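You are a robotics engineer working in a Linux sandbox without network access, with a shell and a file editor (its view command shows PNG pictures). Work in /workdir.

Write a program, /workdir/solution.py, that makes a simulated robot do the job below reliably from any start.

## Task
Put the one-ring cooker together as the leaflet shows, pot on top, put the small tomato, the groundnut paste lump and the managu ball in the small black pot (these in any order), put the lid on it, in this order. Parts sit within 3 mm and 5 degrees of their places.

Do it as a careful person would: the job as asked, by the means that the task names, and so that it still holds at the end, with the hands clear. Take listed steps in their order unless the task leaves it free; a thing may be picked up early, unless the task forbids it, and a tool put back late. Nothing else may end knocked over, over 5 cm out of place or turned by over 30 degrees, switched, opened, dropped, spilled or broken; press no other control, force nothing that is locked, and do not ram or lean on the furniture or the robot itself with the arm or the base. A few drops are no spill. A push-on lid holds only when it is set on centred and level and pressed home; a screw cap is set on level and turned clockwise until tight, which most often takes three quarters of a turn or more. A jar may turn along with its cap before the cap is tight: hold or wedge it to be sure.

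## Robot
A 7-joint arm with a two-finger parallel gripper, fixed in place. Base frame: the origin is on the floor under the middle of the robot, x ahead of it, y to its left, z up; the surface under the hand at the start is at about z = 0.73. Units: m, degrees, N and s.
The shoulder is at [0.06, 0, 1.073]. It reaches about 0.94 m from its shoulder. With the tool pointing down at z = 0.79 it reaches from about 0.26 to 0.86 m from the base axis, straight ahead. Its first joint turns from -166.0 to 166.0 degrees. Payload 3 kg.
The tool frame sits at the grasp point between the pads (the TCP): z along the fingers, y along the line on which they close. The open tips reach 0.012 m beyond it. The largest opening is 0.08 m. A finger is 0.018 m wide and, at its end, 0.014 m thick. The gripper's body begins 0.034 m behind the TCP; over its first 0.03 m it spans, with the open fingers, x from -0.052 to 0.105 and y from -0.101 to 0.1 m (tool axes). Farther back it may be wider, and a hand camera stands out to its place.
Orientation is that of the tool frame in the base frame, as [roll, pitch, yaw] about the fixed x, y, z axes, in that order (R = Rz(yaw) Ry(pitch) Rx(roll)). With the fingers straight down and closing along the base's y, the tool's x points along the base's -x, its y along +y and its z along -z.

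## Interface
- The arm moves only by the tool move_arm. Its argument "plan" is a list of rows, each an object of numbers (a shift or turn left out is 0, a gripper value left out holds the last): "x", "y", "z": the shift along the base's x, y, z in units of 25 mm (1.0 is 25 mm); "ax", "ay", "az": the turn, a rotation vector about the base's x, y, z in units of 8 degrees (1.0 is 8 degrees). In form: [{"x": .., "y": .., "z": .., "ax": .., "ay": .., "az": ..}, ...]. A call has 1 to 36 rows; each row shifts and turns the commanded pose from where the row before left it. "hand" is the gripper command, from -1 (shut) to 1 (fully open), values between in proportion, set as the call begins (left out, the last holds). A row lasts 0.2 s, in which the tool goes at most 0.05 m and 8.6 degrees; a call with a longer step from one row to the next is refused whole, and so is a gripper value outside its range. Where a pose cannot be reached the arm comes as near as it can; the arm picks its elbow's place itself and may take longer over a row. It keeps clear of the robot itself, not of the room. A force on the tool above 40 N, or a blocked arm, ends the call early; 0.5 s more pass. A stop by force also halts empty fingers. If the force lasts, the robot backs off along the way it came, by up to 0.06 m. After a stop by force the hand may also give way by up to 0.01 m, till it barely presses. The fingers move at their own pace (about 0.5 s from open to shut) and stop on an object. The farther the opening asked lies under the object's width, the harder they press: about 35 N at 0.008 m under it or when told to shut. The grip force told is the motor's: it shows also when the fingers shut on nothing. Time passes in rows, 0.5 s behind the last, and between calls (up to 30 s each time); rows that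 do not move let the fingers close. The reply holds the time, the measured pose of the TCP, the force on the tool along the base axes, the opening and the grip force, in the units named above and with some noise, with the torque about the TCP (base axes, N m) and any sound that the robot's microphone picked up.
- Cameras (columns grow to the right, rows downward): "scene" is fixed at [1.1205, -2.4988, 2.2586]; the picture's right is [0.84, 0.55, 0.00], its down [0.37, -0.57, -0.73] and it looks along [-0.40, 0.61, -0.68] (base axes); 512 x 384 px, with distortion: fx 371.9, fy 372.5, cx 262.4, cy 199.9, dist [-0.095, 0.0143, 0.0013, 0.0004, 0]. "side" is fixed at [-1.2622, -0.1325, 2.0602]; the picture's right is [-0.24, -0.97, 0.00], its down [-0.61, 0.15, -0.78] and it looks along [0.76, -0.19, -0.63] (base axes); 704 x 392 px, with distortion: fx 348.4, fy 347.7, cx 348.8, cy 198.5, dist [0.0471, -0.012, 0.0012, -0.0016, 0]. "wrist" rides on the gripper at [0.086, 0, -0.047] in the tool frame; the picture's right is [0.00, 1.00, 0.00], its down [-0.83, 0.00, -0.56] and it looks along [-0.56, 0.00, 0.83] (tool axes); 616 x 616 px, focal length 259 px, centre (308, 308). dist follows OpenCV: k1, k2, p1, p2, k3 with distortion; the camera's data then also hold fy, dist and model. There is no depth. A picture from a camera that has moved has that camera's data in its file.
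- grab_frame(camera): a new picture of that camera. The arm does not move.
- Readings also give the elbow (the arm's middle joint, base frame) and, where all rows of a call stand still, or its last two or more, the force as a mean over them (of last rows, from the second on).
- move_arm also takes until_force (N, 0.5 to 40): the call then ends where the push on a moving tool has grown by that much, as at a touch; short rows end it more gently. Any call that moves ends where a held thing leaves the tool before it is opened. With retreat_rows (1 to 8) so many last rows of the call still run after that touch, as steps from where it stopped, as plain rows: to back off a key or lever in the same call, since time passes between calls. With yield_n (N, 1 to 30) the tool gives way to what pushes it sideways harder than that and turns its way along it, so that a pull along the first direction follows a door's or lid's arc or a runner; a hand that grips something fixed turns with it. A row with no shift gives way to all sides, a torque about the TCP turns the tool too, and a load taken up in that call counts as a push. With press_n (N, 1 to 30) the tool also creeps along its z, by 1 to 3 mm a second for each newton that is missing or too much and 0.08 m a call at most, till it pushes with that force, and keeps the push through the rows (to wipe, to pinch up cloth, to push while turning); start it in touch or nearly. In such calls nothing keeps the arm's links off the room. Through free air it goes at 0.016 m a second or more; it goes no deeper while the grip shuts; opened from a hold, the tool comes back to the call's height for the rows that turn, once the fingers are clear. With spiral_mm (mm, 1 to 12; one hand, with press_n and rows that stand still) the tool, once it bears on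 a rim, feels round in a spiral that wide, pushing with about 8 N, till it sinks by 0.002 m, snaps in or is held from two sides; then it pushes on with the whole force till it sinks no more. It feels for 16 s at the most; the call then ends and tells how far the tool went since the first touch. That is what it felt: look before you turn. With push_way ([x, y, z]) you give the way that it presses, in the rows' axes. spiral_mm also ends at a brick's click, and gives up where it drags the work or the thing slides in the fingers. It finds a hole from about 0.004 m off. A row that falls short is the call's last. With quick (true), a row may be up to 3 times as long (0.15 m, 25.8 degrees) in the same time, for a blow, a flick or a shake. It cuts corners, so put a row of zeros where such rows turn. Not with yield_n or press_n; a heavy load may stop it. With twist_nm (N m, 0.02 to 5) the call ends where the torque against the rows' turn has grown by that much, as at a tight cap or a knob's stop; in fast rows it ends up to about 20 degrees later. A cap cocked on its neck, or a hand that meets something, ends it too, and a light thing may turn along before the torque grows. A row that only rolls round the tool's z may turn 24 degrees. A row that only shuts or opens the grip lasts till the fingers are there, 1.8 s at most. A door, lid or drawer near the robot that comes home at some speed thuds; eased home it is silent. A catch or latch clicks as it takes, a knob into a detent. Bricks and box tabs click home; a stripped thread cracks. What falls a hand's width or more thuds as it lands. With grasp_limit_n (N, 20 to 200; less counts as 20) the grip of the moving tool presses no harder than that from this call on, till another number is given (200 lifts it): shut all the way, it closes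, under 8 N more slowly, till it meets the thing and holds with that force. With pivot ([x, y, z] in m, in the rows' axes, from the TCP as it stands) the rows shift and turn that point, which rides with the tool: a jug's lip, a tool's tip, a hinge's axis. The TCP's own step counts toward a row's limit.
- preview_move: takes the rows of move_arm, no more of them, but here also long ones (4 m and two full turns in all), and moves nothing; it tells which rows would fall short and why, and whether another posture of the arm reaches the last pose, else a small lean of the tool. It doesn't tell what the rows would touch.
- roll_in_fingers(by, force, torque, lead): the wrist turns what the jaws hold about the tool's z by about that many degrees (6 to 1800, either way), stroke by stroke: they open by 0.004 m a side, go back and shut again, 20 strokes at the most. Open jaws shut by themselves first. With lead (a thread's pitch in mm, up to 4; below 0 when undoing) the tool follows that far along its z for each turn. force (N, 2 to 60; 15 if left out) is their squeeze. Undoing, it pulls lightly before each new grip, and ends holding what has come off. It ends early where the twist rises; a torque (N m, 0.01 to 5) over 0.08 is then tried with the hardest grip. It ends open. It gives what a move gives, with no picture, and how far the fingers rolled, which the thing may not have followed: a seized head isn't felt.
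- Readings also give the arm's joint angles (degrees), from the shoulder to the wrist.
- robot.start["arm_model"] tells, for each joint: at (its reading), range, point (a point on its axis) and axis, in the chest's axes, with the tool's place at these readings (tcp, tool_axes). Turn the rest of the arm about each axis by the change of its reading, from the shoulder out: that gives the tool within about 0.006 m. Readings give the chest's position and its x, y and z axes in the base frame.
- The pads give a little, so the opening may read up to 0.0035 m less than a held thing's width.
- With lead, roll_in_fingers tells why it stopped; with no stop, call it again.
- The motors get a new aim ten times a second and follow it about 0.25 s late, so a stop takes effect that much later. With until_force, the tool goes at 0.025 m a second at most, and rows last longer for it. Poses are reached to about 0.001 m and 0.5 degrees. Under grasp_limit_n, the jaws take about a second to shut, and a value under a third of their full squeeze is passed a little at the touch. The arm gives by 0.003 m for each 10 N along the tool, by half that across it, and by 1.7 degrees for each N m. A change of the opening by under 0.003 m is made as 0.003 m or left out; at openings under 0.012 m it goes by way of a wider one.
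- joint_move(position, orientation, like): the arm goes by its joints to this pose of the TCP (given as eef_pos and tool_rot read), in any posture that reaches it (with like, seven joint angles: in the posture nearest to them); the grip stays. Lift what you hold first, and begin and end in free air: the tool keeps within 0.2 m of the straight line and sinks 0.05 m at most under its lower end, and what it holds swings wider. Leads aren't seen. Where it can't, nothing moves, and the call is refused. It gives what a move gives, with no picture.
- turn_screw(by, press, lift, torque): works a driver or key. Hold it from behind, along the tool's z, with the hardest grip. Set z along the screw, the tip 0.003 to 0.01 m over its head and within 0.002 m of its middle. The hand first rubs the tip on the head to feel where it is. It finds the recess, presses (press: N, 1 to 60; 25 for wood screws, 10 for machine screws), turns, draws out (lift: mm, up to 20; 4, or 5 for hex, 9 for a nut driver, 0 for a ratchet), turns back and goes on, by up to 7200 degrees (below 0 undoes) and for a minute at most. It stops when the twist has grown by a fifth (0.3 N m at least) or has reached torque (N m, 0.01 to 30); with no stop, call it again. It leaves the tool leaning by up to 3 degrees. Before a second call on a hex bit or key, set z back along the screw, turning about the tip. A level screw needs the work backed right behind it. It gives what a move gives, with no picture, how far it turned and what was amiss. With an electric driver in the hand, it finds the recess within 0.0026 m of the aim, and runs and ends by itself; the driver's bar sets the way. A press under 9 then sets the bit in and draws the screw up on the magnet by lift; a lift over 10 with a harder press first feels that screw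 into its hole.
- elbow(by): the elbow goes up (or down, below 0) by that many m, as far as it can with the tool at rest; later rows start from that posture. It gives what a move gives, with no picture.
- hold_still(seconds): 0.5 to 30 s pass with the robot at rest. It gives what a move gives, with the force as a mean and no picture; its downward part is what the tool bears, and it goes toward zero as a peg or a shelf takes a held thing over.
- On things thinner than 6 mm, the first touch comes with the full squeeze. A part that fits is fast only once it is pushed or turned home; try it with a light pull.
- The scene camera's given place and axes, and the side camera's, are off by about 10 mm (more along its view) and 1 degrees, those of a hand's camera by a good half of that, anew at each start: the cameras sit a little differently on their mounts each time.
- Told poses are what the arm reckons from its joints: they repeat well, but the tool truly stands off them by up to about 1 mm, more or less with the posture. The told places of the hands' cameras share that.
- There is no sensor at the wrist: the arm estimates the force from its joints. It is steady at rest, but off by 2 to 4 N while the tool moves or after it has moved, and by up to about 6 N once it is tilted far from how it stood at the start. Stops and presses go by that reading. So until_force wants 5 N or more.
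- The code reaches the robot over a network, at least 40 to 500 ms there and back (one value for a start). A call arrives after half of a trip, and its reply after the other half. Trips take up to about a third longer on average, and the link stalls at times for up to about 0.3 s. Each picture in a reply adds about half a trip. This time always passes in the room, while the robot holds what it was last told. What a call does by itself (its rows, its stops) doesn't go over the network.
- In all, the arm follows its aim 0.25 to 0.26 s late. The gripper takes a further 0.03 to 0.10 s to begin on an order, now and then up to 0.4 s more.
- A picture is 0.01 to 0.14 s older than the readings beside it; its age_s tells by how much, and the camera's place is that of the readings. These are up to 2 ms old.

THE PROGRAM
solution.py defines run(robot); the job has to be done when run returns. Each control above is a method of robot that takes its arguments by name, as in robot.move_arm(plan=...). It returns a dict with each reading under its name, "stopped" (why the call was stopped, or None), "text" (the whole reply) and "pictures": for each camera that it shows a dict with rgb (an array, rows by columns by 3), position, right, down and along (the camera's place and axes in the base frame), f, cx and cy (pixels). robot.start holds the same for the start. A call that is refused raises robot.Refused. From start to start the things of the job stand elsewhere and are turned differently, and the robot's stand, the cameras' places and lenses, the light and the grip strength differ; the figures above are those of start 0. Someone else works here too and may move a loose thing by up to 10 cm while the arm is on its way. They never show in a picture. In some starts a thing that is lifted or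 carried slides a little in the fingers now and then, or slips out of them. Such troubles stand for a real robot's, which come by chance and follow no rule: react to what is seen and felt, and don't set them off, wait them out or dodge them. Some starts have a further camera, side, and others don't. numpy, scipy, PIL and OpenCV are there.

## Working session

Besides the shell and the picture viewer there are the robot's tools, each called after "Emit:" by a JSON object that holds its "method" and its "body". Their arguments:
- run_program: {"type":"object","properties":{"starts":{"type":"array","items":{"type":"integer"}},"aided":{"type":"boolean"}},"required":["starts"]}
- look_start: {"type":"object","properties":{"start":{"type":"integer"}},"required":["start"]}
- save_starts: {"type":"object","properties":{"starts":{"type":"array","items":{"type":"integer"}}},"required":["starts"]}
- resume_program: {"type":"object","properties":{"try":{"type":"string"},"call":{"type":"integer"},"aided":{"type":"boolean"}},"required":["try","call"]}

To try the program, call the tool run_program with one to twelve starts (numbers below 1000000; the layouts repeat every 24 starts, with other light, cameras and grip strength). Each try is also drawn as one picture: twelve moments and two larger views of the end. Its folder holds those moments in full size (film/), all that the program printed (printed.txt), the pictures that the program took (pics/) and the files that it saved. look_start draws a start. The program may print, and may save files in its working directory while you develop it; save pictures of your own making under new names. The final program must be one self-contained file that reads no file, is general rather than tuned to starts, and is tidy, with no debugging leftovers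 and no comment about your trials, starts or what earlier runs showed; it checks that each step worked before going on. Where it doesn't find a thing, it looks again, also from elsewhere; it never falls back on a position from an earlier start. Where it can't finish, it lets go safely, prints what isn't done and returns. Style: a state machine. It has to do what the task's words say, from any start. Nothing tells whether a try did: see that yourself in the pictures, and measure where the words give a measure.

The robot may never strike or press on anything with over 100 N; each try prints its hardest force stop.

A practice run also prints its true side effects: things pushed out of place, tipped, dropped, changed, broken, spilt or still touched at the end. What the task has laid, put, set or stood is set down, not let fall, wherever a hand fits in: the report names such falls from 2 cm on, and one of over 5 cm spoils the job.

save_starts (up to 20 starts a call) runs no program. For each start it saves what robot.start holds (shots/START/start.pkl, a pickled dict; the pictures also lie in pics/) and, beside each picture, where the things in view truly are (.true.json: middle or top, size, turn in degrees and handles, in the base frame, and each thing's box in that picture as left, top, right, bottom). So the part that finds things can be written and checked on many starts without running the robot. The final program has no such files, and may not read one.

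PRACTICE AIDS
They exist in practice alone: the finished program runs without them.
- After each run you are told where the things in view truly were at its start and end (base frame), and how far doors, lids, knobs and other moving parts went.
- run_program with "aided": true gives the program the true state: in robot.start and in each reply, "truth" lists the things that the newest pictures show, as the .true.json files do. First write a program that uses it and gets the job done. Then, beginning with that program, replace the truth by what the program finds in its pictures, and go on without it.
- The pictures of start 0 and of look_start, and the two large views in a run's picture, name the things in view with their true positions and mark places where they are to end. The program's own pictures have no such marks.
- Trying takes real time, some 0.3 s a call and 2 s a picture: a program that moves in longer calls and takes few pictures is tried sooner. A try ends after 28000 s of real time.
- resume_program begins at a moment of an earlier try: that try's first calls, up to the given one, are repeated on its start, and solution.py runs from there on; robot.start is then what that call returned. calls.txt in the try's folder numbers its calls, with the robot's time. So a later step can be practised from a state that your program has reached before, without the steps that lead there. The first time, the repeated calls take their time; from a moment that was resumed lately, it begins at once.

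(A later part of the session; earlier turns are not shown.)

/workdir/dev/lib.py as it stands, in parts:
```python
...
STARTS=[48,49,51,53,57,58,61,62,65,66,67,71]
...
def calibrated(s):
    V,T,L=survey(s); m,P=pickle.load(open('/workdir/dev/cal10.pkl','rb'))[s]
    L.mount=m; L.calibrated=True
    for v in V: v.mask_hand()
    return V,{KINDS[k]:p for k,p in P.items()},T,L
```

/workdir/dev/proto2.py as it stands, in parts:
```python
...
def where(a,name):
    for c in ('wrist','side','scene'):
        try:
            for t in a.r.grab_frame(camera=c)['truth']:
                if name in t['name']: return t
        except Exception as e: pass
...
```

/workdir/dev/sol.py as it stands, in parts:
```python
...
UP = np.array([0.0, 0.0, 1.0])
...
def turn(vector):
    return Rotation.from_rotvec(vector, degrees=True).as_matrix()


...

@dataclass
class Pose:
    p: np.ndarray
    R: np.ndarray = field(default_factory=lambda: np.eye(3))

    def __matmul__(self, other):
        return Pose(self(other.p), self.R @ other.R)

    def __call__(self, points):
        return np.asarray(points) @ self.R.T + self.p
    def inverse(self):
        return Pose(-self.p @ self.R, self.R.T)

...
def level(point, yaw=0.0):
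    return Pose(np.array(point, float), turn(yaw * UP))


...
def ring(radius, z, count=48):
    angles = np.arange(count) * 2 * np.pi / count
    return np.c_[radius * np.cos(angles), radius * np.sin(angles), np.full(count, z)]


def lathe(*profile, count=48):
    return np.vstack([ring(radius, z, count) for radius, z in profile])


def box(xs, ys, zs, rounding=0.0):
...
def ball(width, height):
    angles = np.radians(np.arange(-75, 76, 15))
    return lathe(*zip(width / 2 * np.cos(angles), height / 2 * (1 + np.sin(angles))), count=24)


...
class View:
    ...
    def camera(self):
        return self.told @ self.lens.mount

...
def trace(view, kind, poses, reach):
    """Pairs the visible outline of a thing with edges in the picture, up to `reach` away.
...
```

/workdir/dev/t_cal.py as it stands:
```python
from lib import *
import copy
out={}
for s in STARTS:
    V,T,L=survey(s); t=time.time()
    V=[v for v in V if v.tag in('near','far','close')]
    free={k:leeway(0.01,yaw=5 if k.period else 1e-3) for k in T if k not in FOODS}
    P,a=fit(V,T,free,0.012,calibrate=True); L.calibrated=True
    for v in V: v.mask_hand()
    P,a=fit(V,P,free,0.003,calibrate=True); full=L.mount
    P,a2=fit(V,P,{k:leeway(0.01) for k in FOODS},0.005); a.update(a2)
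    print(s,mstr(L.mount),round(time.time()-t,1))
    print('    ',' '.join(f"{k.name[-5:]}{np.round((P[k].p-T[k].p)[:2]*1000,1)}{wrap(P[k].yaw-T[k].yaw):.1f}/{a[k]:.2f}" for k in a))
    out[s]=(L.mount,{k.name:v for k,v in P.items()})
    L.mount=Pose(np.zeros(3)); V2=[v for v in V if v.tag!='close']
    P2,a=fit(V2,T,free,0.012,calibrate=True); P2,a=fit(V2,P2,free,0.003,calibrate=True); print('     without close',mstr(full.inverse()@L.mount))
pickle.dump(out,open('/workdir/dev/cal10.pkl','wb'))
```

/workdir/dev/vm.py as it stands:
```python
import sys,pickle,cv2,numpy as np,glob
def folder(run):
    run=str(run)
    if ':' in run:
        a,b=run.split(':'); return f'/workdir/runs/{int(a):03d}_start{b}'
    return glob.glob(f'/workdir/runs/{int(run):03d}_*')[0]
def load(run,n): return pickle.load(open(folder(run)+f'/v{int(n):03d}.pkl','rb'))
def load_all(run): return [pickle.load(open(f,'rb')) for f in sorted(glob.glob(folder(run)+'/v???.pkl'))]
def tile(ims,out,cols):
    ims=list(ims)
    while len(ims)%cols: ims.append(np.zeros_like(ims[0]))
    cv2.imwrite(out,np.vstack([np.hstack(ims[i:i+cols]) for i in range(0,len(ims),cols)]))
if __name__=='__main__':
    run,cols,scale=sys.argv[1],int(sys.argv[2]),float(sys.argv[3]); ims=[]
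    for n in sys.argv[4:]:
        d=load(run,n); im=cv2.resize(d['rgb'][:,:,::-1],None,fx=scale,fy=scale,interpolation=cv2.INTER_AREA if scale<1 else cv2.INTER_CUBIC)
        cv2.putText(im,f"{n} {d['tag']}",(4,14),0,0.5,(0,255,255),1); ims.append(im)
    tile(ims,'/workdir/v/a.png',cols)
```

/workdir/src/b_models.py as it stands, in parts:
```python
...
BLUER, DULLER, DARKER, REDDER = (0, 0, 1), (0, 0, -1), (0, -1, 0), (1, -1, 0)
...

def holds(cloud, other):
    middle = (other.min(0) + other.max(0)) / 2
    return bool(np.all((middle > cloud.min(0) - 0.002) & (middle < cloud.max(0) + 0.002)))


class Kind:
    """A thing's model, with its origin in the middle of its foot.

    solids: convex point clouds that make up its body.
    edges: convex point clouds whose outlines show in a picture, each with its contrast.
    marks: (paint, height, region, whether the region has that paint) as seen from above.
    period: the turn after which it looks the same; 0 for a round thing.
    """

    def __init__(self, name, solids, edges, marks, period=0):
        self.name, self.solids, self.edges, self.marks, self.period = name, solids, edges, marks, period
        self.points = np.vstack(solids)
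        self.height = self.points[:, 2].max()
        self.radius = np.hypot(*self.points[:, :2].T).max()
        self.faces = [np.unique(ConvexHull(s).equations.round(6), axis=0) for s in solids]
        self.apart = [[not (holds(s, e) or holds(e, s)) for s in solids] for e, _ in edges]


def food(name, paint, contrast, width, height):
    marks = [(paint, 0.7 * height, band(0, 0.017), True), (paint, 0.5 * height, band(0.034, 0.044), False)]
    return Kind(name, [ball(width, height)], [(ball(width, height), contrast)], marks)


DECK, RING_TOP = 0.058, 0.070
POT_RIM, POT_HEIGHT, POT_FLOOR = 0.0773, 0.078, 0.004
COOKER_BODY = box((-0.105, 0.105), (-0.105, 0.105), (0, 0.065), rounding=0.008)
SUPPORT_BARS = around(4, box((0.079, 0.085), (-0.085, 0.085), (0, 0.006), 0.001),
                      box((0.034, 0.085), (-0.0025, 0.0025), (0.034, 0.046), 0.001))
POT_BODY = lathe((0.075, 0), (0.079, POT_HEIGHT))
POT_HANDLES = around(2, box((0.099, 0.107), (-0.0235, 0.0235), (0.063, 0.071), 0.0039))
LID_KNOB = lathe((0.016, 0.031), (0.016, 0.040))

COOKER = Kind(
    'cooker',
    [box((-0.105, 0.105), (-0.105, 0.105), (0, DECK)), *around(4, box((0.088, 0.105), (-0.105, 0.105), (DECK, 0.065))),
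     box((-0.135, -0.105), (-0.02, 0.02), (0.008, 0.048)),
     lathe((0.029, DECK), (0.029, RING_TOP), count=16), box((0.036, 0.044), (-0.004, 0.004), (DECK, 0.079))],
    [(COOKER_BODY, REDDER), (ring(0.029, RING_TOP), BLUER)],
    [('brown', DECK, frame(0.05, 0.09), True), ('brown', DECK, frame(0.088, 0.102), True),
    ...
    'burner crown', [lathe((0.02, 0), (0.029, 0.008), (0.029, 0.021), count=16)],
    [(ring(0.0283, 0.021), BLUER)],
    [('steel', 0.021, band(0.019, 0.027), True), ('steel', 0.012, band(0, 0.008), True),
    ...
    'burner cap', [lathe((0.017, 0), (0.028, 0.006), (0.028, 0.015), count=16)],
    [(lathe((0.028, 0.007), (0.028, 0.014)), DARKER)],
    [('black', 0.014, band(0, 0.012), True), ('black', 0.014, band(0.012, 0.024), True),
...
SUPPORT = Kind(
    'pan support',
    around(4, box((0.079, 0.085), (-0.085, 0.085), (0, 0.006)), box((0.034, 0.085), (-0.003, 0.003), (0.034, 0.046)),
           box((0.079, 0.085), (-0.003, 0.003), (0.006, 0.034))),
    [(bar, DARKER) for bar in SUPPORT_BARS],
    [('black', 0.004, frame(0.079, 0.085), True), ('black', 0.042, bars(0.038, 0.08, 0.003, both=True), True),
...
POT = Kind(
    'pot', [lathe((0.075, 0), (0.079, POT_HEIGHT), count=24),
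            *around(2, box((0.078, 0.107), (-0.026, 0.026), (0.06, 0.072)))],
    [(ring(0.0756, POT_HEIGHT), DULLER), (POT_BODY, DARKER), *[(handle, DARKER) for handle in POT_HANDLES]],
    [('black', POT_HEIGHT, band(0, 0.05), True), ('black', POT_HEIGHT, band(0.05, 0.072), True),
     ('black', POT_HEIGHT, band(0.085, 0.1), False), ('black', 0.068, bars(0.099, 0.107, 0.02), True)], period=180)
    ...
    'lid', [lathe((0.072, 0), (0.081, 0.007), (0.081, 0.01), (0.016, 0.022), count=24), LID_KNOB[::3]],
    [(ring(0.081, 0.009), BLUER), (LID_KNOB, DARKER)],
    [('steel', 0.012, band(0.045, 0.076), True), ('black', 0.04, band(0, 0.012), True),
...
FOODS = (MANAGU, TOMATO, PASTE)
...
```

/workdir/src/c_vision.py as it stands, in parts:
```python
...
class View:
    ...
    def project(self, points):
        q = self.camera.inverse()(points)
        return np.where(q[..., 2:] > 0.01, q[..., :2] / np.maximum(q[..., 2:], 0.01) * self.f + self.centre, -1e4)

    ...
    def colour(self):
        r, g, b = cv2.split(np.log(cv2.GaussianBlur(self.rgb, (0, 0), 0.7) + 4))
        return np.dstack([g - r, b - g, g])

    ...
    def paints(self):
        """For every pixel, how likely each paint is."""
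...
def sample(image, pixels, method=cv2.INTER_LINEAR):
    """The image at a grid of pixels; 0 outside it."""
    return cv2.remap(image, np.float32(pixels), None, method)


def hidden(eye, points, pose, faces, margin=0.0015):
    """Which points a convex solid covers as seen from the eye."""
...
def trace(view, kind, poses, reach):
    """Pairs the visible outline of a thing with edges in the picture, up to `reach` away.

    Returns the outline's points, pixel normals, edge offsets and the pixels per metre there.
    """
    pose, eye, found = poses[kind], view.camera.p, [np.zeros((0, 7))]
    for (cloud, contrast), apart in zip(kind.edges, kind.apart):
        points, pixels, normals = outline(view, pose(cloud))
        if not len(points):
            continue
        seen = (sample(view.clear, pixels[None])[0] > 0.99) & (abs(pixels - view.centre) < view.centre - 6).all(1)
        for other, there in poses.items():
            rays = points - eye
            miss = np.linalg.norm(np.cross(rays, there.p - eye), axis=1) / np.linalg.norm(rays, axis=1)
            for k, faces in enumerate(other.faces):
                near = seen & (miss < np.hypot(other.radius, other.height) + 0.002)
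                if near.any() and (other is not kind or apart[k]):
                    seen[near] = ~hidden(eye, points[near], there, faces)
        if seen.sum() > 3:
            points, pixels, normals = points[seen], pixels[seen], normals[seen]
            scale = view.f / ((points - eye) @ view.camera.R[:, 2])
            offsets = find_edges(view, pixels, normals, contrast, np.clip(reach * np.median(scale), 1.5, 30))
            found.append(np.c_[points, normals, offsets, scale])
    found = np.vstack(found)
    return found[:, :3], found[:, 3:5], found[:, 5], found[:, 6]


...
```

View /workdir/v/a.png

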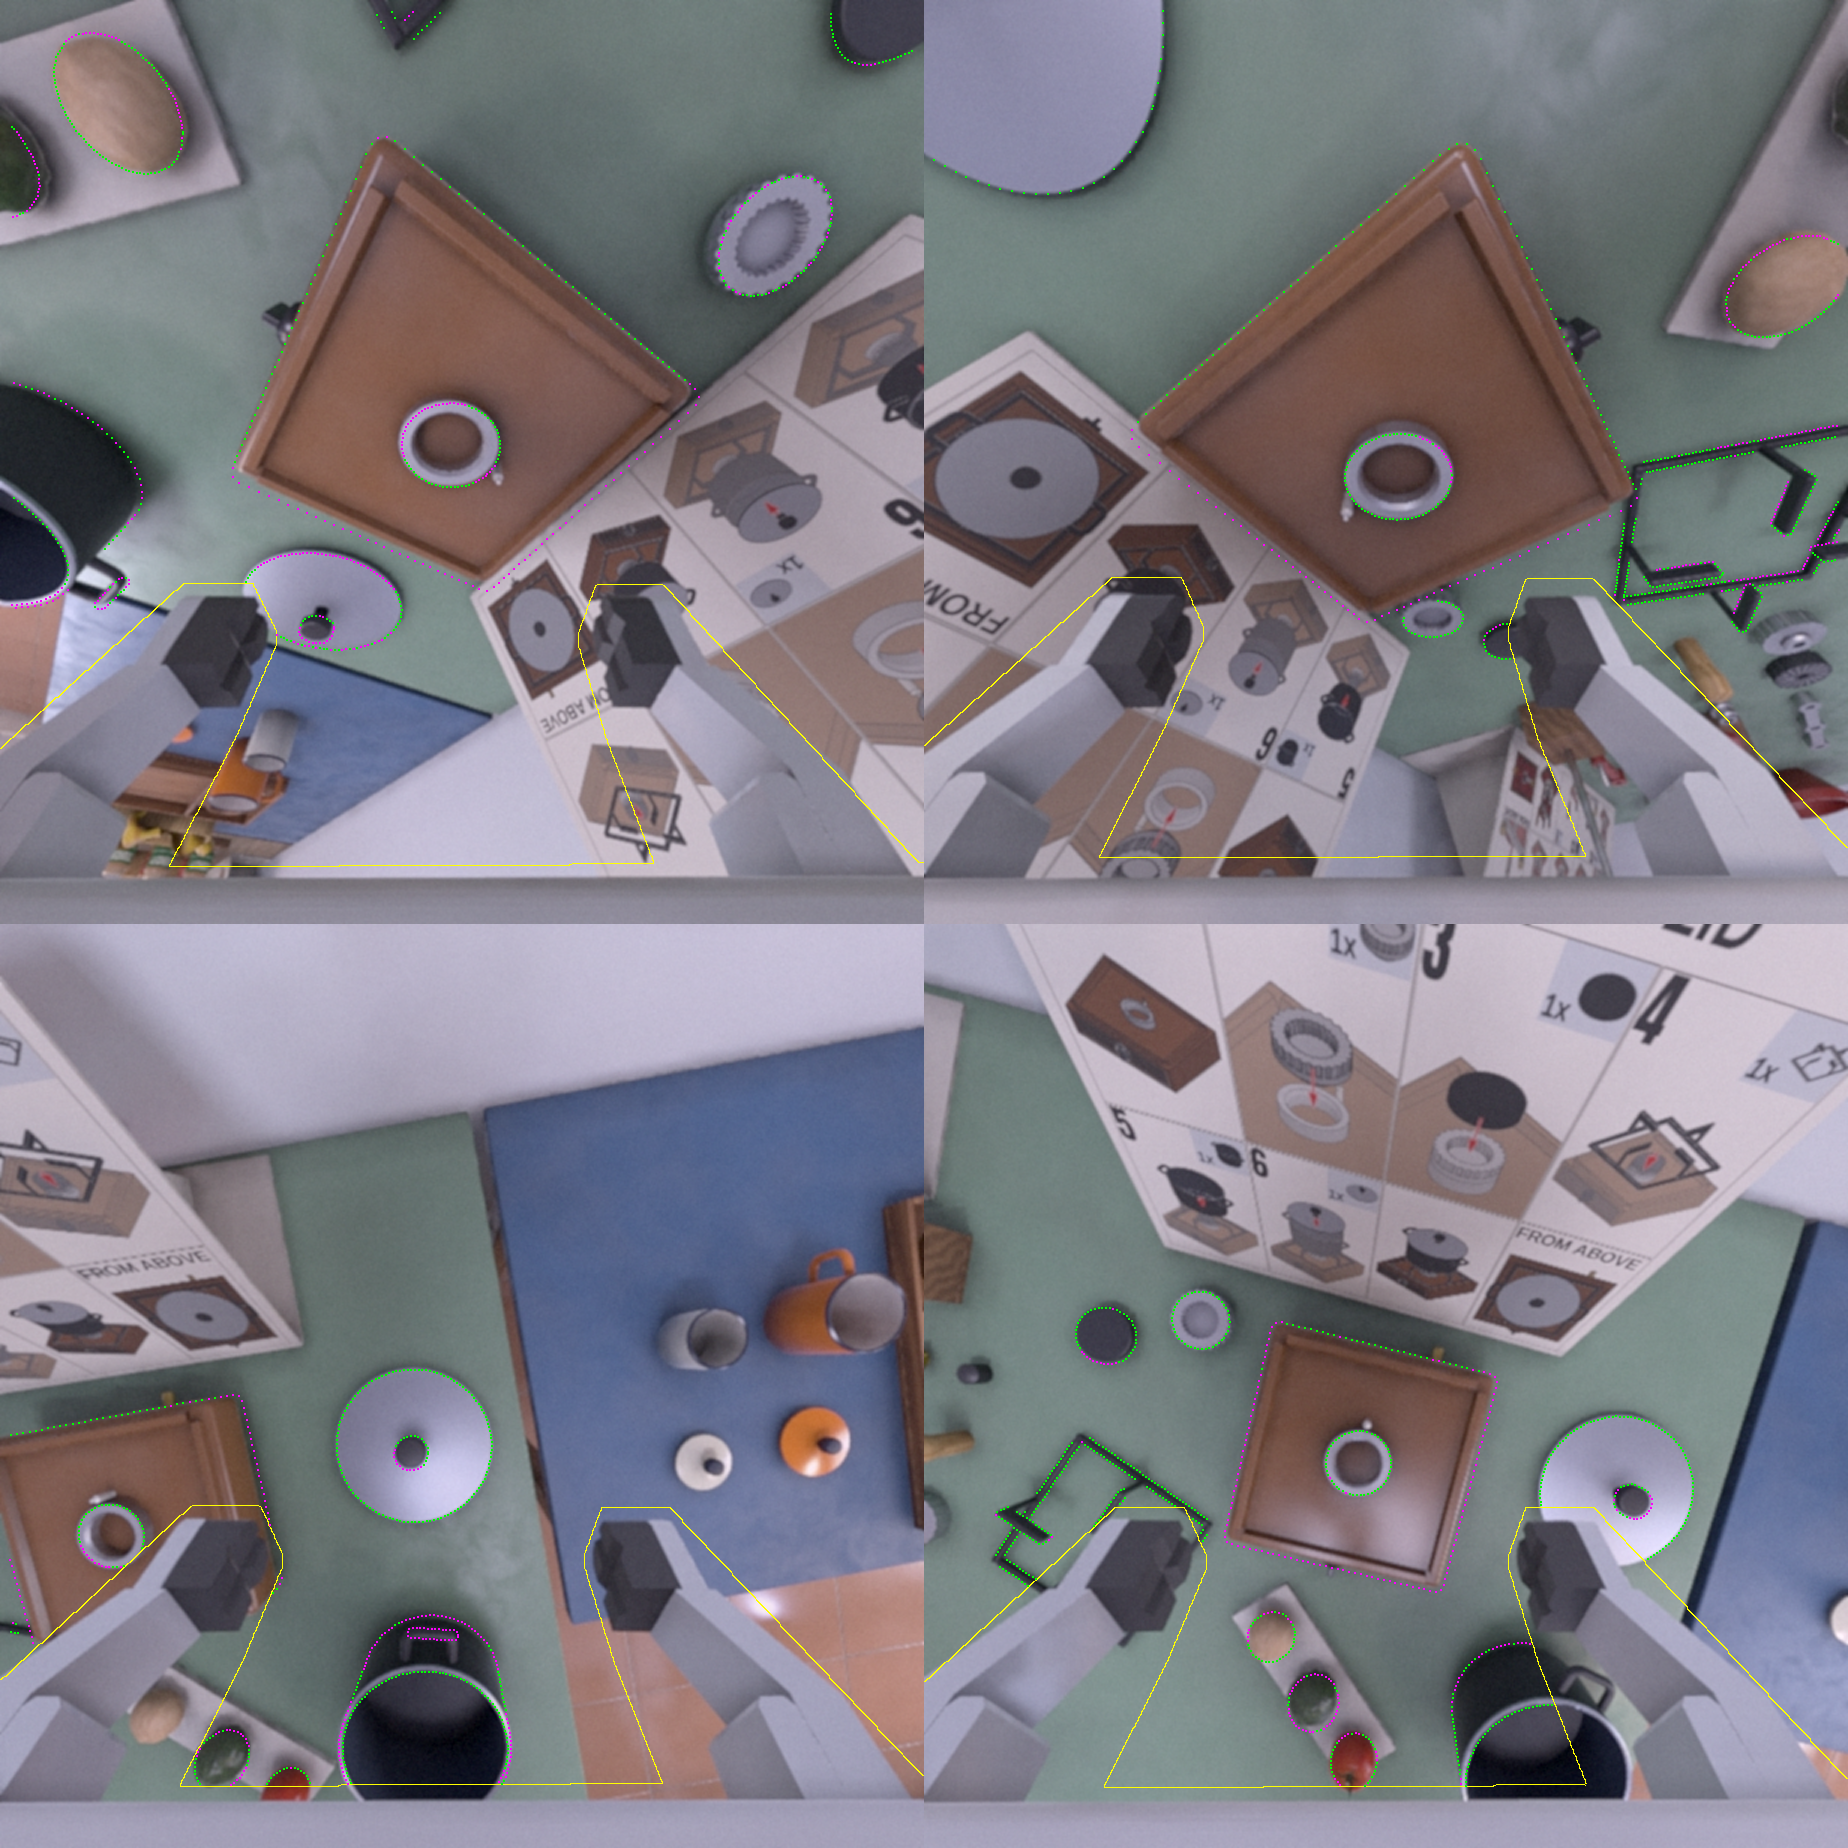

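```bash
cd /workdir && sed -i 's/COOKER_BODY = box((-0.105, 0.105), (-0.105, 0.105), (0, 0.065), rounding=0.008)/COOKER_BODY = box((-0.105, 0.105), (-0.105, 0.105), (0, DECK), rounding=0.009)/; s/box((0.088, 0.105), (-0.105, 0.105), (DECK, 0.065))/box((0.088, 0.097), (-0.097, 0.097), (DECK, 0.065))/' src/b_models.py && cd dev && python3 t_cal.py | cut -c1-230 && cat > t_dims.py <<'EOF'
from lib import *
import collections,copy
def dims(data):
  A=collections.defaultdict(list)
  for V,P in data:
    for v in V:
        for k in P:
            E,ap=k.edges,k.apart
            for i in range(len(E)):
                k.edges,k.apart=[E[i]],[ap[i]]
                X,n,o,sc=trace(v,k,P,0.002)
                k.edges,k.apart=E,ap
                ok=np.isfinite(o); X,n,o,sc=X[ok],n[ok],o[ok],sc[ok]
                if not len(o): continue
                q=v.camera.inverse()(X); pull=(np.c_[n,-(n*q[:,:2]).sum(1)/q[:,2]]*sc[:,None])@v.camera.R.T@P[k].R
                x=P[k].inverse()(X); c=E[i][0]; mid=(c.min(0)+c.max(0))/2; h=(c.max(0)-c.min(0))/2
                top=np.clip((x[:,2]-mid[2])/max(h[2],1e-6)*0.5+0.5,0,1) if h[2]>1e-5 else np.ones(len(x))
                if k is SUPPORT or (k is POT and i>1):
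                    j=i//2 if k is SUPPORT else 2*(i-2); R=turn(90*j*UP); x=x@R; pull=pull@R; mid=mid@R; h=abs(h@R)
                    sg=np.clip((x-mid)/h,-1,1)
                    J=np.c_[pull[:,0],pull[:,2],pull*sg]; key=(k.name,(i%2 if k is SUPPORT else 2),'dx dz hx hy hz')
                else:
                    rad=x[:,:2]/np.hypot(*x[:,:2].T)[:,None]
                    if k is COOKER and i==0: rad=np.where(abs(x[:,:2])>0.096,np.sign(x[:,:2]),0)
                    pr=(pull[:,:2]*rad).sum(1)
                    J=np.c_[pr*top,pull[:,2]*top,pr*(1-top),pull[:,2]*(1-top)]; key=(k.name,i,'rtop ztop rbot zbot')
                A[key].append(np.c_[J,o,np.hypot(0.4,0.0003*sc)])
  for key,a in A.items():
    a=np.vstack(a); J,o,s=a[:,:-2],a[:,-2],a[:,-1]; x=np.zeros(J.shape[1])
    for it in range(20):
        w=1/s**2/(1+((o-J@x)/s)**2); x=np.linalg.solve(J.T*w@J+np.eye(len(x))/0.001**2,J.T*w@o)
    print(key,len(o),np.round(x*1000,2),'med',np.median(abs(o)).round(2),np.median(abs(o-J@x)).round(2))
if __name__=='__main__':
  data=[]
  for s in STARTS:
    V,P,T,L=calibrated(s); data.append(([v for v in V if v.tag in('near','far','close')],P))
    print(s,[round(np.linalg.norm(v.tool([0.086,0,-0.047])-v.told.p)*1000,1) for v in V])
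  dims(data)
EOF
python3 t_dims.py
```

```text
48 [-0.61 -0.49  7.75] [-0.801  0.105 -0.002] 2.0
     crown[-1.8  1. ]-0.0/0.90 r cap[-1.1  0.8]-0.0/0.85 pport[-1.9  1. ]0.5/0.92 pot[-1.2  0.4]-0.1/0.53 lid[-0.9  2.5]-0.0/0.82 ooker[-1.7  1.1]0.1/0.81  ball[-0.8  0. ]0.0/0.37 omato[0.5 0.7]0.0/0.67 paste[-1.4  1. ]-0.0/0.59
     without close [ 0.31  1.28 -0.81] [ 0.182 -0.03   0.012]
49 [ 1.41  5.12 -3.27] [ 0.031 -0.037 -0.097] 1.9
     crown[-1.   0.3]0.0/0.89 r cap[-0.5  0.8]0.0/0.92 pport[-0.3  0.7]-0.4/0.93 pot[-0.3 -0.2]-1.6/0.63 lid[-0.6  0.3]0.0/0.95 ooker[-0.4 -0.1]0.1/0.84  ball[-0.3  1. ]-0.0/0.58 omato[-1.  -0.3]-0.0/0.77 paste[-0.3 -0.7]0.0/0.66
     without close [ 0.16 -0.18 -0.14] [-0.011 -0.014 -0.004]
51 [ 2.41 -2.18  9.67] [-0.042  0.037 -0.659] 1.9
     crown[ 0.5 -1.1]0.0/0.90 r cap[-0.  -0.3]-0.0/0.94 pport[ 0.7 -0.5]0.2/0.89 pot[-0.1 -1.2]-1.2/0.61 lid[ 0.9 -0.8]0.0/0.80 ooker[-0.  -0.8]0.1/0.79  ball[-0.8 -0.2]0.0/0.53 omato[ 0.7 -0.8]0.0/0.56 paste[1.  0.2]0.0/0.48
     without close [-0.71 -0.87 -1.06] [-0.066  0.067 -0.001]
53 [-2.08  1.87  3.89] [ 0.599 -0.106  0.279] 1.8
     crown[-1.3 -0.4]0.0/0.97 r cap[-1.6  0.3]0.0/0.93 pport[-1.1 -0.7]0.2/0.80 pot[-0.7 -0. ]-1.0/0.59 lid[-0.8  0.6]-0.0/0.97 ooker[-0.8 -0.1]0.0/0.76  ball[-1.6  1.5]-0.0/0.59 omato[-0.4 -0.4]0.0/0.69 paste[-0.7 -0.6]0.0/0.73
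     without close [-0.63  0.3   0.05] [ 0.013  0.054 -0.027]
57 [0.87 3.07 3.69] [-0.577  0.183  0.169] 2.1
     crown[-1.   1.6]-0.0/0.86 r cap[-1.3  1.6]-0.0/0.80 pport[-0.9  1.7]-0.3/0.82 pot[-1.1  0.4]0.0/0.43 lid[-0.9  2.5]-0.0/0.88 ooker[-0.8  1. ]-0.0/0.78  ball[-0.3 -0.7]-0.0/0.35 omato[-0.6  0. ]0.0/0.56 paste[-0.1  0.8]0.0/0.6
     without close [0.29 1.04 0.54] [ 0.075 -0.02  -0.016]
58 [ 6.59  3.41 -8.87] [0.315 0.274 0.148] 2.1
     crown[-0.3 -1.8]-0.0/0.85 r cap[-0.4 -0.9]0.0/0.97 pport[-0.1 -1. ]0.5/0.94 pot[ 0.6 -0.8]0.2/0.62 lid[ 0.2 -1.6]-0.0/0.98 ooker[-0. -1.]0.1/0.82  ball[ 0.2 -1.2]-0.0/0.56 omato[-0.2 -0.5]-0.0/0.74 paste[ 0.5 -2. ]0.0/0.70
     without close [ 0.59  0.19 -0.06] [ 0.032 -0.069  0.002]
61 [6.65 2.2  3.96] [ 0.194  0.452 -0.287] 2.1
     crown[-0.3  2.2]-0.0/0.89 r cap[-0.9  2.3]-0.0/0.83 pport[-0.2  2. ]0.2/0.87 pot[0.3 1.4]0.9/0.54 lid[-0.1  2.7]-0.0/0.78 ooker[-0.3  2.3]0.2/0.81  ball[-0.5  0.7]-0.0/0.41 omato[1.2 0.4]-0.0/0.70 paste[0.9 2.4]-0.0/0.67
     without close [-0.23  0.68 -0.33] [0.085 0.033 0.022]
62 [ 4.    4.69 11.59] [-0.55  -0.149  0.211] 2.1
     crown[1.5 0.3]-0.0/0.85 r cap[0.9 0.7]-0.0/0.92 pport[0.7 1. ]-0.3/0.93 pot[1.2 0. ]-0.6/0.52 lid[1.3 0.8]-0.0/0.86 ooker[1.2 0.1]0.0/0.80  ball[ 0.4 -0.6]0.0/0.32 omato[ 0.8 -1.4]0.0/0.68 paste[ 1.2 -0.2]0.0/0.65
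     without close [-0.07 -0.27 -0.46] [-0.015  0.008 -0.038]
65 [ 4.48 -1.79 13.51] [ 0.269  0.405 -0.158] 2.1
     crown[-0.   0.1]-0.0/0.99 r cap[0.2 1.4]0.0/0.84 pport[-0.4  0.8]-0.5/0.93 pot[-0.4  0.5]-0.2/0.54 lid[0.7 0.8]0.0/0.96 ooker[0.2 0.8]0.1/0.84  ball[2.8 1.4]0.0/0.44 omato[0.2 0.7]-0.0/0.61 paste[1.1 0.4]0.0/0.61
     without close [-0.22  0.32 -0.22] [0.048 0.023 0.006]
66 [-4.25  1.67 -5.56] [-0.614  0.309  0.535] 2.0
     crown[-1.6 -0.2]0.0/0.98 r cap[-1.5  0.9]0.0/0.81 pport[-1.6  0.3]-0.4/0.89 pot[-0.2  0.2]1.7/0.39 lid[-0.7  0.9]-0.0/0.91 ooker[-1.4  0.2]0.2/0.70  ball[-4.4 -0. ]0.0/0.53 omato[ 0.2 -0.1]-0.0/0.59 paste[-2.2  0.7]0.0/0.47
     without close [ 0.47  1.09 -0.07] [ 0.093 -0.027 -0.01 ]
67 [ 3.77 -0.11 -4.59] [-0.272  0.401  0.547] 1.9
     crown[-0.2 -1.3]0.0/0.92 r cap[-1.  -1.2]-0.0/0.82 pport[-1.  -0.1]0.3/0.89 pot[ 0.4 -1. ]-2.2/0.42 lid[-1.  -0.2]-0.0/0.89 ooker[-0.5 -1.1]-0.0/0.77  ball[-0.  -0.1]0.0/0.38 omato[-1.  -0.8]0.0/0.72 paste[-1.5 -1. ]0.0/0.69
     without close [ 0.65 -0.16 -0.36] [-0.001 -0.075 -0.019]
71 [-0.12  0.68  0.79] [-0.166  0.629  0.212] 2.1
     crown[-0.7  0.9]-0.0/0.82 r cap[-0.9  0.8]-0.0/0.91 pport[-0.8  1.3]0.2/0.92 pot[-0.8  0.6]-1.6/0.44 lid[-0.8  0.9]0.0/0.84 ooker[-0.7  0.5]0.0/0.79  ball[-0.7 -1.1]-0.0/0.41 omato[0.1 0.5]0.0/0.63 paste[-0.  -0.2]0.0/0.67
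     without close [ 0.17  1.78 -0.48] [ 0.177 -0.012  0.028]
48 [np.float64(1.4), np.float64(0.7), np.float64(0.7), np.float64(1.0), np.float64(0.7), np.float64(0.6), np.float64(0.7), np.float64(0.5), np.float64(0.8), np.float64(0.7), np.float64(0.7), np.float64(0.6), np.float64(0.9), np.float64(0.7)]
49 [np.float64(1.1), np.float64(1.1), np.float64(0.7), np.float64(0.8), np.float64(0.4), np.float64(0.3), np.float64(0.8), np.float64(0.8), np.float64(1.2), np.float64(1.9), np.float64(1.2), np.float64(1.2), np.float64(0.7), np.float64(1.0)]
51 [np.float64(0.6), np.float64(1.3), np.float64(1.2), np.float64(1.1), np.float64(1.4), np.float64(1.5), np.float64(0.5), np.float64(1.6), np.float64(1.2), np.float64(1.0), np.float64(1.1)]
53 [np.float64(1.0), np.float64(1.3), np.float64(0.6), np.float64(1.0), np.float64(0.9), np.float64(1.0), np.float64(1.0), np.float64(1.3), np.float64(1.6), np.float64(1.1), np.float64(0.8), np.float64(0.6), np.float64(1.0), np.float64(0.7)]
57 [np.float64(0.7), np.float64(1.1), np.float64(0.9), np.float64(0.8), np.float64(1.2), np.float64(1.4), np.float64(1.4), np.float64(1.1), np.float64(1.2), np.float64(2.0), np.float64(1.0), np.float64(0.8)]
58 [np.float64(1.4), np.float64(1.0), np.float64(1.0), np.float64(1.3), np.float64(1.5), np.float64(1.3), np.float64(1.6), np.float64(0.8), np.float64(1.2), np.float64(0.5), np.float64(0.7), np.float64(1.3), np.float64(1.1), np.float64(1.2)]
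61 [np.float64(0.8), np.float64(0.7), np.float64(1.4), np.float64(1.7), np.float64(0.9), np.float64(0.2), np.float64(1.0), np.float64(1.1), np.float64(1.0), np.float64(0.8), np.float64(0.9), np.float64(0.6), np.float64(1.5), np.float64(0.5)]
62 [np.float64(1.1), np.float64(1.4), np.float64(0.9), np.float64(0.5), np.float64(1.0), np.float64(0.7), np.float64(1.3), np.float64(1.1), np.float64(1.8), np.float64(0.6), np.float64(1.0), np.float64(1.2)]
65 [np.float64(0.5), np.float64(0.5), np.float64(0.9), np.float64(1.0), np.float64(1.0), np.float64(1.2), np.float64(1.0), np.float64(1.5), np.float64(1.0), np.float64(1.3), np.float64(1.1), np.float64(0.8)]
66 [np.float64(0.8), np.float64(0.6), np.float64(1.0), np.float64(0.8), np.float64(0.8), np.float64(0.6), np.float64(1.1), np.float64(1.3), np.float64(1.3), np.float64(1.2), np.float64(1.3), np.float64(1.5), np.float64(1.2), np.float64(1.1)]
67 [np.float64(0.6), np.float64(1.1), np.float64(1.5), np.float64(0.6), np.float64(0.6), np.float64(1.1), np.float64(1.1), np.float64(1.3), np.float64(2.3), np.float64(1.2), np.float64(0.8), np.float64(0.7), np.float64(1.0), np.float64(0.8)]
71 [np.float64(1.1), np.float64(0.5), np.float64(1.0), np.float64(0.6), np.float64(0.5), np.float64(0.9), np.float64(0.4), np.float64(0.3), np.float64(0.1), np.float64(1.0), np.float64(0.8), np.float64(0.5), np.float64(1.8), np.float64(0.4)]
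('pot', 0, 'rtop ztop rbot zbot') 5588 [-0.19 -0.71  0.    0.  ] med 0.36 0.33
('pot', 1, 'rtop ztop rbot zbot') 5481 [-1.65 -2.26 -0.81 -0.84] med 1.65 1.05
('pot', 2, 'dx dz hx hy hz') 2170 [-0.24 -0.35  0.12 -1.7  -0.56] med 0.47 0.44
('tomato', 0, 'rtop ztop rbot zbot') 3197 [-0.84  5.02  0.24 -4.11] med 0.63 0.45
('groundnut paste', 0, 'rtop ztop rbot zbot') 3764 [-0.93  1.38  0.72 -3.08] med 0.62 0.52
('managu ball', 0, 'rtop ztop rbot zbot') 3408 [-1.12 -0.51  0.6  -2.29] med 0.97 0.81
('lid', 0, 'rtop ztop rbot zbot') 7691 [ 0.24 -0.23  0.    0.  ] med 0.21 0.19
('lid', 1, 'rtop ztop rbot zbot') 2008 [-0.6  -1.06 -0.55 -0.34] med 0.64 0.29
('cooker', 0, 'rtop ztop rbot zbot') 7227 [-0.02 -0.28 -0.27  7.84] med 0.36 0.27
('cooker', 1, 'rtop ztop rbot zbot') 5785 [ 0.3  -0.17  0.    0.  ] med 0.28 0.22
('burner crown', 0, 'rtop ztop rbot zbot') 3229 [ 0.24 -0.04  0.    0.  ] med 0.32 0.28
('burner cap', 0, 'rtop ztop rbot zbot') 3199 [-0.2  -0.99 -0.27 -0.  ] med 0.37 0.26
('pan support', 0, 'dx dz hx hy hz') 14789 [-0.37  0.14  0.2  -0.   -0.27] med 0.28 0.21
('pan support', 1, 'dx dz hx hy hz') 5986 [ 0.07 -0.12 -0.78  0.02 -0.64] med 0.38 0.28
```

```bash
cd /workdir && python3 - <<'EOF'
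s=open('src/b_models.py').read()
s=s.replace("(0, DECK), rounding=0.009)","(0.008, DECK), rounding=0.009)")
s=s.replace("[(COOKER_BODY, REDDER), (ring(0.029, RING_TOP), BLUER)]","[Edge(COOKER_BODY, REDDER), Edge(ring(0.0292, RING_TOP), BLUER)]")
s=s.replace("[(ring(0.0283, 0.021), BLUER)]","[Edge(ring(0.0285, 0.021), BLUER)]")
s=s.replace("[(lathe((0.028, 0.007), (0.028, 0.014)), DARKER)]","[Edge(lathe((0.0278, 0.007), (0.0278, 0.0133)), DARKER)]")
s=s.replace("[(bar, DARKER) for bar in SUPPORT_BARS]","[Edge(bar, DARKER) for bar in SUPPORT_BARS]")
s=s.replace("[(ring(0.0756, POT_HEIGHT), DULLER), (POT_BODY, DARKER), *[(handle, DARKER) for handle in POT_HANDLES]]",
 "[Edge(ring(0.0754, 0.0775), DULLER), Edge(POT_BODY, DARKER, below=0.068), *[Edge(bar, DARKER) for bar in POT_HANDLES]]")
s=s.replace("POT_BODY = lathe((0.075, 0), (0.079, POT_HEIGHT))","POT_BODY = lathe((0.0745, 0), (0.0775, POT_HEIGHT))")
s=s.replace("(-0.0235, 0.0235), (0.063, 0.071), 0.0039)","(-0.022, 0.022), (0.063, 0.0705), 0.0037)")
s=s.replace("[(ring(0.081, 0.009), BLUER), (LID_KNOB, DARKER)]","[Edge(ring(0.0812, 0.009), BLUER), Edge(LID_KNOB, DARKER)]")
s=s.replace("lathe((0.016, 0.031), (0.016, 0.040))","lathe((0.0155, 0.031), (0.0155, 0.039))")
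s=s.replace("[(ball(width, height), contrast)]","[Edge(ball(width, height), contrast)]")
s=s.replace("box((0.079, 0.085), (-0.085, 0.085), (0, 0.006), 0.001)","box((0.0785, 0.0848), (-0.085, 0.085), (0.0003, 0.006), 0.001)")
s=s.replace("box((0.034, 0.085), (-0.0025, 0.0025), (0.034, 0.046), 0.001)","box((0.035, 0.0845), (-0.0025, 0.0025), (0.0345, 0.0455), 0.001)")
s=s.replace("holds(s, e) or holds(e, s)) for s in solids] for e, _ in edges]","holds(s, e.cloud) or holds(e.cloud, s)) for s in solids] for e in edges]")
s=s.replace("def holds(",'''@dataclass
class Edge:
    """A convex point cloud whose outline shows in a picture, up to the height `below`."""
    cloud: np.ndarray
    contrast: tuple
    below: float = 1.0


def holds(''')
s=s.replace("    edges: convex point clouds whose outlines show in a picture, each with its contrast.\n","    edges: the outlines by which it is measured.\n")
open('src/b_models.py','w').write(s)
s=open('src/c_vision.py').read()
s=s.replace("for (cloud, contrast), apart in zip","for edge, apart in zip").replace("pose(cloud))","pose(edge.cloud))").replace("normals, contrast, np.clip","normals, edge.contrast, np.clip")
s=s.replace("""< view.centre - 6).all(1)
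""","""< view.centre - 6).all(1)
        seen &= pose.inverse()(points)[:, 2] < edge.below
""")
s+='''
class Sheet:
    """A square grid over the table."""

    def __init__(self, centre, half, cell):
        self.cell, self.size = cell, 2 * int(half / cell) + 1
        self.corner = np.array(centre[:2]) - self.size // 2 * cell
        self.xy = self.corner + cell * np.indices((self.size, self.size)).transpose(1, 2, 0)

    def index(self, points):
        return np.clip(np.rint((points[..., :2] - self.corner) / self.cell).astype(int), 0, self.size - 1)

    def pixels(self, view, z):
        return view.project(np.dstack([self.xy, np.full(self.xy.shape[:2], z)]))

    def painted(self, views, paint, z):
        """How likely the paint is at the height z of each cell, and whether the cell was seen."""
        amount = weight = 0
        for view in views:
            pixels = self.pixels(view, z)
            rise = view.camera.p[2] - z
            distance = np.hypot(np.linalg.norm(self.xy - view.camera.p[:2], axis=2), rise)
            trust = sample(view.clear, pixels) * (rise / distance) ** 4 * (rise / distance > 0.4)
            amount, weight = amount + trust * sample(view.paints[paint], pixels), weight + trust
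        return np.float32(amount / np.maximum(weight, 1e-6)), np.float32(weight > 1e-3)


def spot(views, kind, sheet, rest, count=3):
    """The places on a sheet that look most like the thing resting at a height: [(score, pose)]."""
    steps = np.arange(-np.ceil((kind.radius + 0.025) / sheet.cell), np.ceil((kind.radius + 0.025) / sheet.cell) + 1)
    grid = np.dstack([*np.meshgrid(steps, steps, indexing='ij'), np.zeros((len(steps),) * 2)]) * sheet.cell
    layers = {key: sheet.painted(views, key[0], rest + key[1]) for key in {mark[:2] for mark in kind.marks}}
    yaws = np.arange(0, kind.period or 1, 4)
    scores = np.ones((len(yaws), sheet.size, sheet.size))
    for score, yaw in zip(scores, yaws):
        x, y, _ = (grid @ turn(yaw * UP)).transpose(2, 0, 1)
        for paint, z, region, wanted in kind.marks:
            amount, seen = layers[paint, z]
            stencil = np.float32(region(x, y)) / region(x, y).sum()
            hit, shown = (cv2.filter2D(a, -1, stencil, borderType=cv2.BORDER_CONSTANT) for a in (amount * seen, seen))
            share = hit / np.maximum(shown, 0.6 if wanted else 0.1)
            score *= share if wanted else 1 - share
    best, found = scores.max(0), []
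    for _ in range(count):
        at = np.unravel_index(best.argmax(), best.shape)
        found.append((best[at], level([*sheet.xy[at], rest], yaws[scores[:, at[0], at[1]].argmax()])))
        best[np.linalg.norm(sheet.xy - sheet.xy[at], axis=2) < 0.045] = 0
    return found


def table_colour(view):
    """The colour of the surface under the hand: the commonest one near the picture's middle."""
    colours = view.colour[100:380:3, 120:500:3].reshape(-1, 3)
    tints = colours[:, :2]
    crowd = [np.sum(np.linalg.norm(tints - tint, axis=1) < 0.04) for tint in tints[::40]]
    return np.median(colours[np.linalg.norm(tints - tints[::40][np.argmax(crowd)], axis=1) < 0.06], axis=0)

'''
open('src/c_vision.py','w').write(s)
s=open('dev/t_dims.py').read()
s=s.replace("c=E[i][0]","c=E[i].cloud").replace("    print(s,[round","    #print(s,[round")
open('dev/t_dims.py','w').write(s)
EOF
cd dev && python3 t_cal.py >/dev/null; python3 t_dims.py; cat > t_col.py <<'EOF'
from lib import *
import collections
A=collections.defaultdict(list)
for s in STARTS:
    V,P,T,L=calibrated(s)
    c=[table_colour(v) for v in V]
    L.table=table_colour([v for v in V if v.tag=='near'][1])
    print(s,np.round(L.table,2),' '.join(f"{v.tag[0]}{np.round(x-L.table,2)}" for v,x in zip(V[:8],c)))
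    for v in V:
        for k in P:
            for j,(paint,z,reg,want) in enumerate(k.marks):
                if not want: continue
                g=np.random.uniform(-.12,.12,(20000,2)); g=g[reg(*g.T)][:60]; X=P[k](np.c_[g,np.full(len(g),z)])
                d=v.camera.p-X[0]
                if d[2]/np.linalg.norm(d)<0.65: continue
                px=v.project(X); ok=sample(v.clear,px[None])[0]>0.99
                for o in P:
                    if o is not k:
                        for f in o.faces: ok&=~hidden(v.camera.p,X,P[o],f)
                if ok.sum(): A[k.name,j,paint].append(sample(v.colour,px[ok][None])[0]-L.table)
        g=P[COOKER](np.c_[np.random.uniform(-.5,0.1,400),np.random.uniform(-.25,.3,400),np.zeros(400)]); px=v.project(g); ok=sample(v.clear,px[None])[0]>0.99
        for o in P:
            for f in o.faces: ok&=~hidden(v.camera.p,g,P[o],f,0.005 if o not in FOODS else 0.03)
        if ok.sum(): A['table',0,'table'].append(sample(v.colour,px[ok][None])[0]-L.table)
for k,a in A.items():
    a=np.vstack(a); print(k,len(a),*[np.round(np.percentile(a[:,i],[3,16,50,84,97]),2) for i in range(3)])
EOF
python3 t_col.py
```

```text
('pot', 0, 'rtop ztop rbot zbot') 5570 [-0.04 -0.3   0.    0.  ] med 0.29 0.29
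('pot', 1, 'rtop ztop rbot zbot') 2973 [ 2.6  -0.1  -1.4   2.13] med 1.24 0.64
('pot', 2, 'dx dz hx hy hz') 2106 [-0.23 -0.12  0.11 -1.13 -0.3 ] med 0.43 0.38
('tomato', 0, 'rtop ztop rbot zbot') 3186 [-0.7   4.98  0.12 -4.16] med 0.65 0.45
('groundnut paste', 0, 'rtop ztop rbot zbot') 3760 [-0.87  1.29  0.65 -3.07] med 0.62 0.53
('managu ball', 0, 'rtop ztop rbot zbot') 3406 [-1.28 -0.47  0.67 -2.06] med 0.97 0.8
('lid', 0, 'rtop ztop rbot zbot') 7699 [ 0.1  -0.29  0.    0.  ] med 0.17 0.17
('lid', 1, 'rtop ztop rbot zbot') 1925 [-0.03 -0.18 -0.05 -0.35] med 0.27 0.26
('cooker', 0, 'rtop ztop rbot zbot') 8300 [-0.03  0.53 -0.08  0.89] med 0.3 0.27
('cooker', 1, 'rtop ztop rbot zbot') 5823 [ 0.11 -0.15  0.    0.  ] med 0.2 0.2
('burner crown', 0, 'rtop ztop rbot zbot') 3245 [ 0.09 -0.07  0.    0.  ] med 0.28 0.27
('burner cap', 0, 'rtop ztop rbot zbot') 3159 [-0.11 -0.17 -0.1   0.01] med 0.24 0.22
('pan support', 0, 'dx dz hx hy hz') 14773 [-0.12  0.17  0.08 -0.   -0.18] med 0.18 0.17
('pan support', 1, 'dx dz hx hy hz') 5806 [-0.24 -0.02 -0.08  0.04 -0.19] med 0.24 0.23
48 [ 0.2  -0.08  4.9 ] f[ 0.   0.  -0.1] f[-0.04 -0.07  0.22] f[ 0.    0.   -0.07] f[-0.52 -0.07 -0.38] n[-0.05 -0.06  0.22] n[0. 0. 0.] n[-0.    0.01 -0.04] m[-0.01  0.01 -0.14]
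49 [0.18 0.01 4.89] f[-0.01  0.   -0.04] f[-0.    0.   -0.04] f[-0.49 -0.07 -0.4 ] f[ 0.   -0.   -0.07] n[-0.01  0.    0.05] n[0. 0. 0.] n[-0.    0.   -0.09] m[-0.01  0.   -0.16]
51 [ 0.19 -0.04  4.8 ] f[ 0.   0.  -0.1] n[-0.01  0.01  0.11] n[0. 0. 0.] n[ 0.01  0.01 -0.01] m[ 0.    0.01 -0.09] f[-0.01 -0.   -0.14] f[-0.27  0.01  0.59] f[-0.01  0.34 -0.09]
53 [ 0.19 -0.04  4.75] f[-0.    0.    0.08] f[-0.   -0.    0.04] f[-0.    0.01  0.1 ] f[-0.01  0.    0.14] n[-0.01  0.    0.16] n[0. 0. 0.] n[-0.    0.   -0.04] m[-0.    0.   -0.06]
57 [ 0.18 -0.02  4.82] f[-0.01  0.    0.16] f[-0.   -0.    0.08] n[-0.01  0.    0.12] n[0. 0. 0.] n[-0.    0.    0.07] m[-0.01  0.   -0.04] f[-0.    0.01 -0.12] f[-0.21  0.1   0.32]
58 [ 0.13 -0.09  4.77] f[-0.01  0.    0.02] f[0.   0.01 0.02] f[-0.5  -0.04 -0.44] f[ 0.   -0.   -0.07] n[-0.01  0.    0.06] n[0. 0. 0.] n[ 0.    0.   -0.08] m[-0.    0.   -0.13]
61 [ 0.15 -0.02  4.69] f[ 0.    0.01 -0.03] f[-0.    0.   -0.02] f[-0.    0.01  0.04] f[-0.5  -0.05 -0.18] n[-0.   -0.    0.02] n[0. 0. 0.] n[ 0.    0.01 -0.06] m[-0.01  0.01  0.  ]
62 [ 0.21 -0.03  4.83] f[-0.01 -0.01  0.03] f[-0.   -0.   -0.04] n[-0.01 -0.    0.01] n[0. 0. 0.] n[-0.    0.   -0.04] m[-0.   -0.   -0.25] f[-0.01  0.01 -0.32] f[-0.    0.    0.06]
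65 [ 0.18 -0.05  4.84] f[-0.01 -0.   -0.01] f[-0.   -0.    0.03] n[-0.01 -0.   -0.06] n[0. 0. 0.] n[-0.    0.01  0.02] m[-0.01  0.01 -0.06] f[-0.01  0.01 -0.16] f[-0.01  0.01  0.  ]
66 [ 0.18 -0.04  4.74] f[-0.01  0.    0.16] f[-0.01 -0.    0.16] f[-0.    0.    0.04] f[-0.49 -0.04 -0.19] n[-0.01 -0.    0.16] n[0. 0. 0.] n[-0.    0.    0.02] m[-0.    0.   -0.07]
67 [ 0.13 -0.09  4.84] f[-0.   -0.    0.06] f[-0.01 -0.03  0.14] f[-0.  -0.   0.1] f[-0.49 -0.04 -0.29] n[-0.01 -0.01  0.1 ] n[0. 0. 0.] n[-0.01 -0.01  0.03] m[-0.01 -0.02 -0.01]
71 [ 0.17 -0.11  4.86] f[-0.01  0.    0.08] f[-0.   -0.    0.09] f[-0.    0.    0.06] f[-0.51 -0.07 -0.23] n[-0.01  0.    0.07] n[0. 0. 0.] n[-0.    0.    0.08] m[-0.    0.   -0.02]
('burner cap', 0, 'black') 3374 [-0.2  -0.19 -0.17 -0.16 -0.15] [0.21 0.23 0.24 0.25 0.26] [-1.16 -1.05 -0.95 -0.85 -0.63]
('burner cap', 1, 'black') 3284 [-0.2  -0.19 -0.17 -0.16 -0.12] [0.19 0.22 0.24 0.25 0.26] [-1.15 -1.05 -0.94 -0.84 -0.49]
('pan support', 0, 'black') 4625 [-0.18 -0.15 -0.1  -0.05 -0.01] [0.05 0.1  0.15 0.2  0.23] [-1.39 -1.11 -0.88 -0.62 -0.31]
('pan support', 1, 'black') 4365 [-0.17 -0.15 -0.1  -0.06 -0.02] [0.06 0.11 0.16 0.2  0.22] [-1.33 -1.08 -0.85 -0.55 -0.2 ]
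('pot', 0, 'black') 3748 [-0.18 -0.16 -0.12  0.01  0.06] [0.22 0.28 0.33 0.49 0.57] [-2.38 -1.92 -1.28 -0.82 -0.29]
('tomato', 0, 'red') 5027 [-1.31 -1.17 -0.96 -0.62 -0.27] [-0.43 -0.34 -0.23 -0.08  0.03] [-1.09 -0.88 -0.66 -0.44 -0.18]
('groundnut paste', 0, 'tan') 5581 [-0.4  -0.4  -0.39 -0.37 -0.35] [-0.13 -0.09 -0.07 -0.05 -0.03] [-0.22 -0.07  0.11  0.24  0.37]
('managu ball', 0, 'leaf') 5322 [-0.14 -0.1  -0.04 -0.    0.02] [-0.27 -0.19 -0.11 -0.    0.07] [-0.86 -0.7  -0.5  -0.25  0.02]
('lid', 0, 'steel') 4218 [-0.21 -0.18 -0.16 -0.15 -0.13] [0.14 0.19 0.24 0.25 0.26] [-0.06  0.02  0.11  0.39  0.59]
('cooker', 0, 'brown') 5554 [-0.63 -0.58 -0.54 -0.5  -0.33] [-0.27 -0.19 -0.13 -0.06  0.11] [-0.9  -0.64 -0.46 -0.32  0.02]
('table', 0, 'table') 20695 [-0.08 -0.04 -0.01  0.01  0.02] [-0.04 -0.01  0.    0.03  0.07] [-0.34 -0.16  0.02  0.17  0.29]
('pot', 1, 'black') 3761 [-0.18 -0.15 -0.06  0.02  0.08] [0.22 0.29 0.4  0.51 0.58] [-2.2  -1.81 -1.35 -0.86 -0.28]
('pot', 3, 'black') 3429 [-0.31 -0.17 -0.13 -0.06 -0.03] [0.03 0.09 0.17 0.22 0.27] [-1.17 -0.98 -0.7  -0.45 -0.16]
('lid', 1, 'black') 3598 [-0.25 -0.22 -0.2  -0.18 -0.16] [0.14 0.19 0.22 0.24 0.27] [-0.99 -0.9  -0.78 -0.57 -0.35]
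('cooker', 1, 'brown') 4862 [-0.67 -0.6  -0.54 -0.46 -0.3 ] [-0.33 -0.22 -0.13 -0.04  0.06] [-1.1  -0.78 -0.5  -0.28  0.02]
('burner crown', 0, 'steel') 3923 [-0.19 -0.19 -0.18 -0.16 -0.14] [0.15 0.18 0.2  0.21 0.22] [-0.13 -0.05  0.09  0.23  0.49]
('burner crown', 1, 'steel') 4106 [-0.19 -0.19 -0.18 -0.17 -0.15] [0.19 0.21 0.22 0.23 0.24] [-0.33 -0.26 -0.1   0.11  0.43]
```

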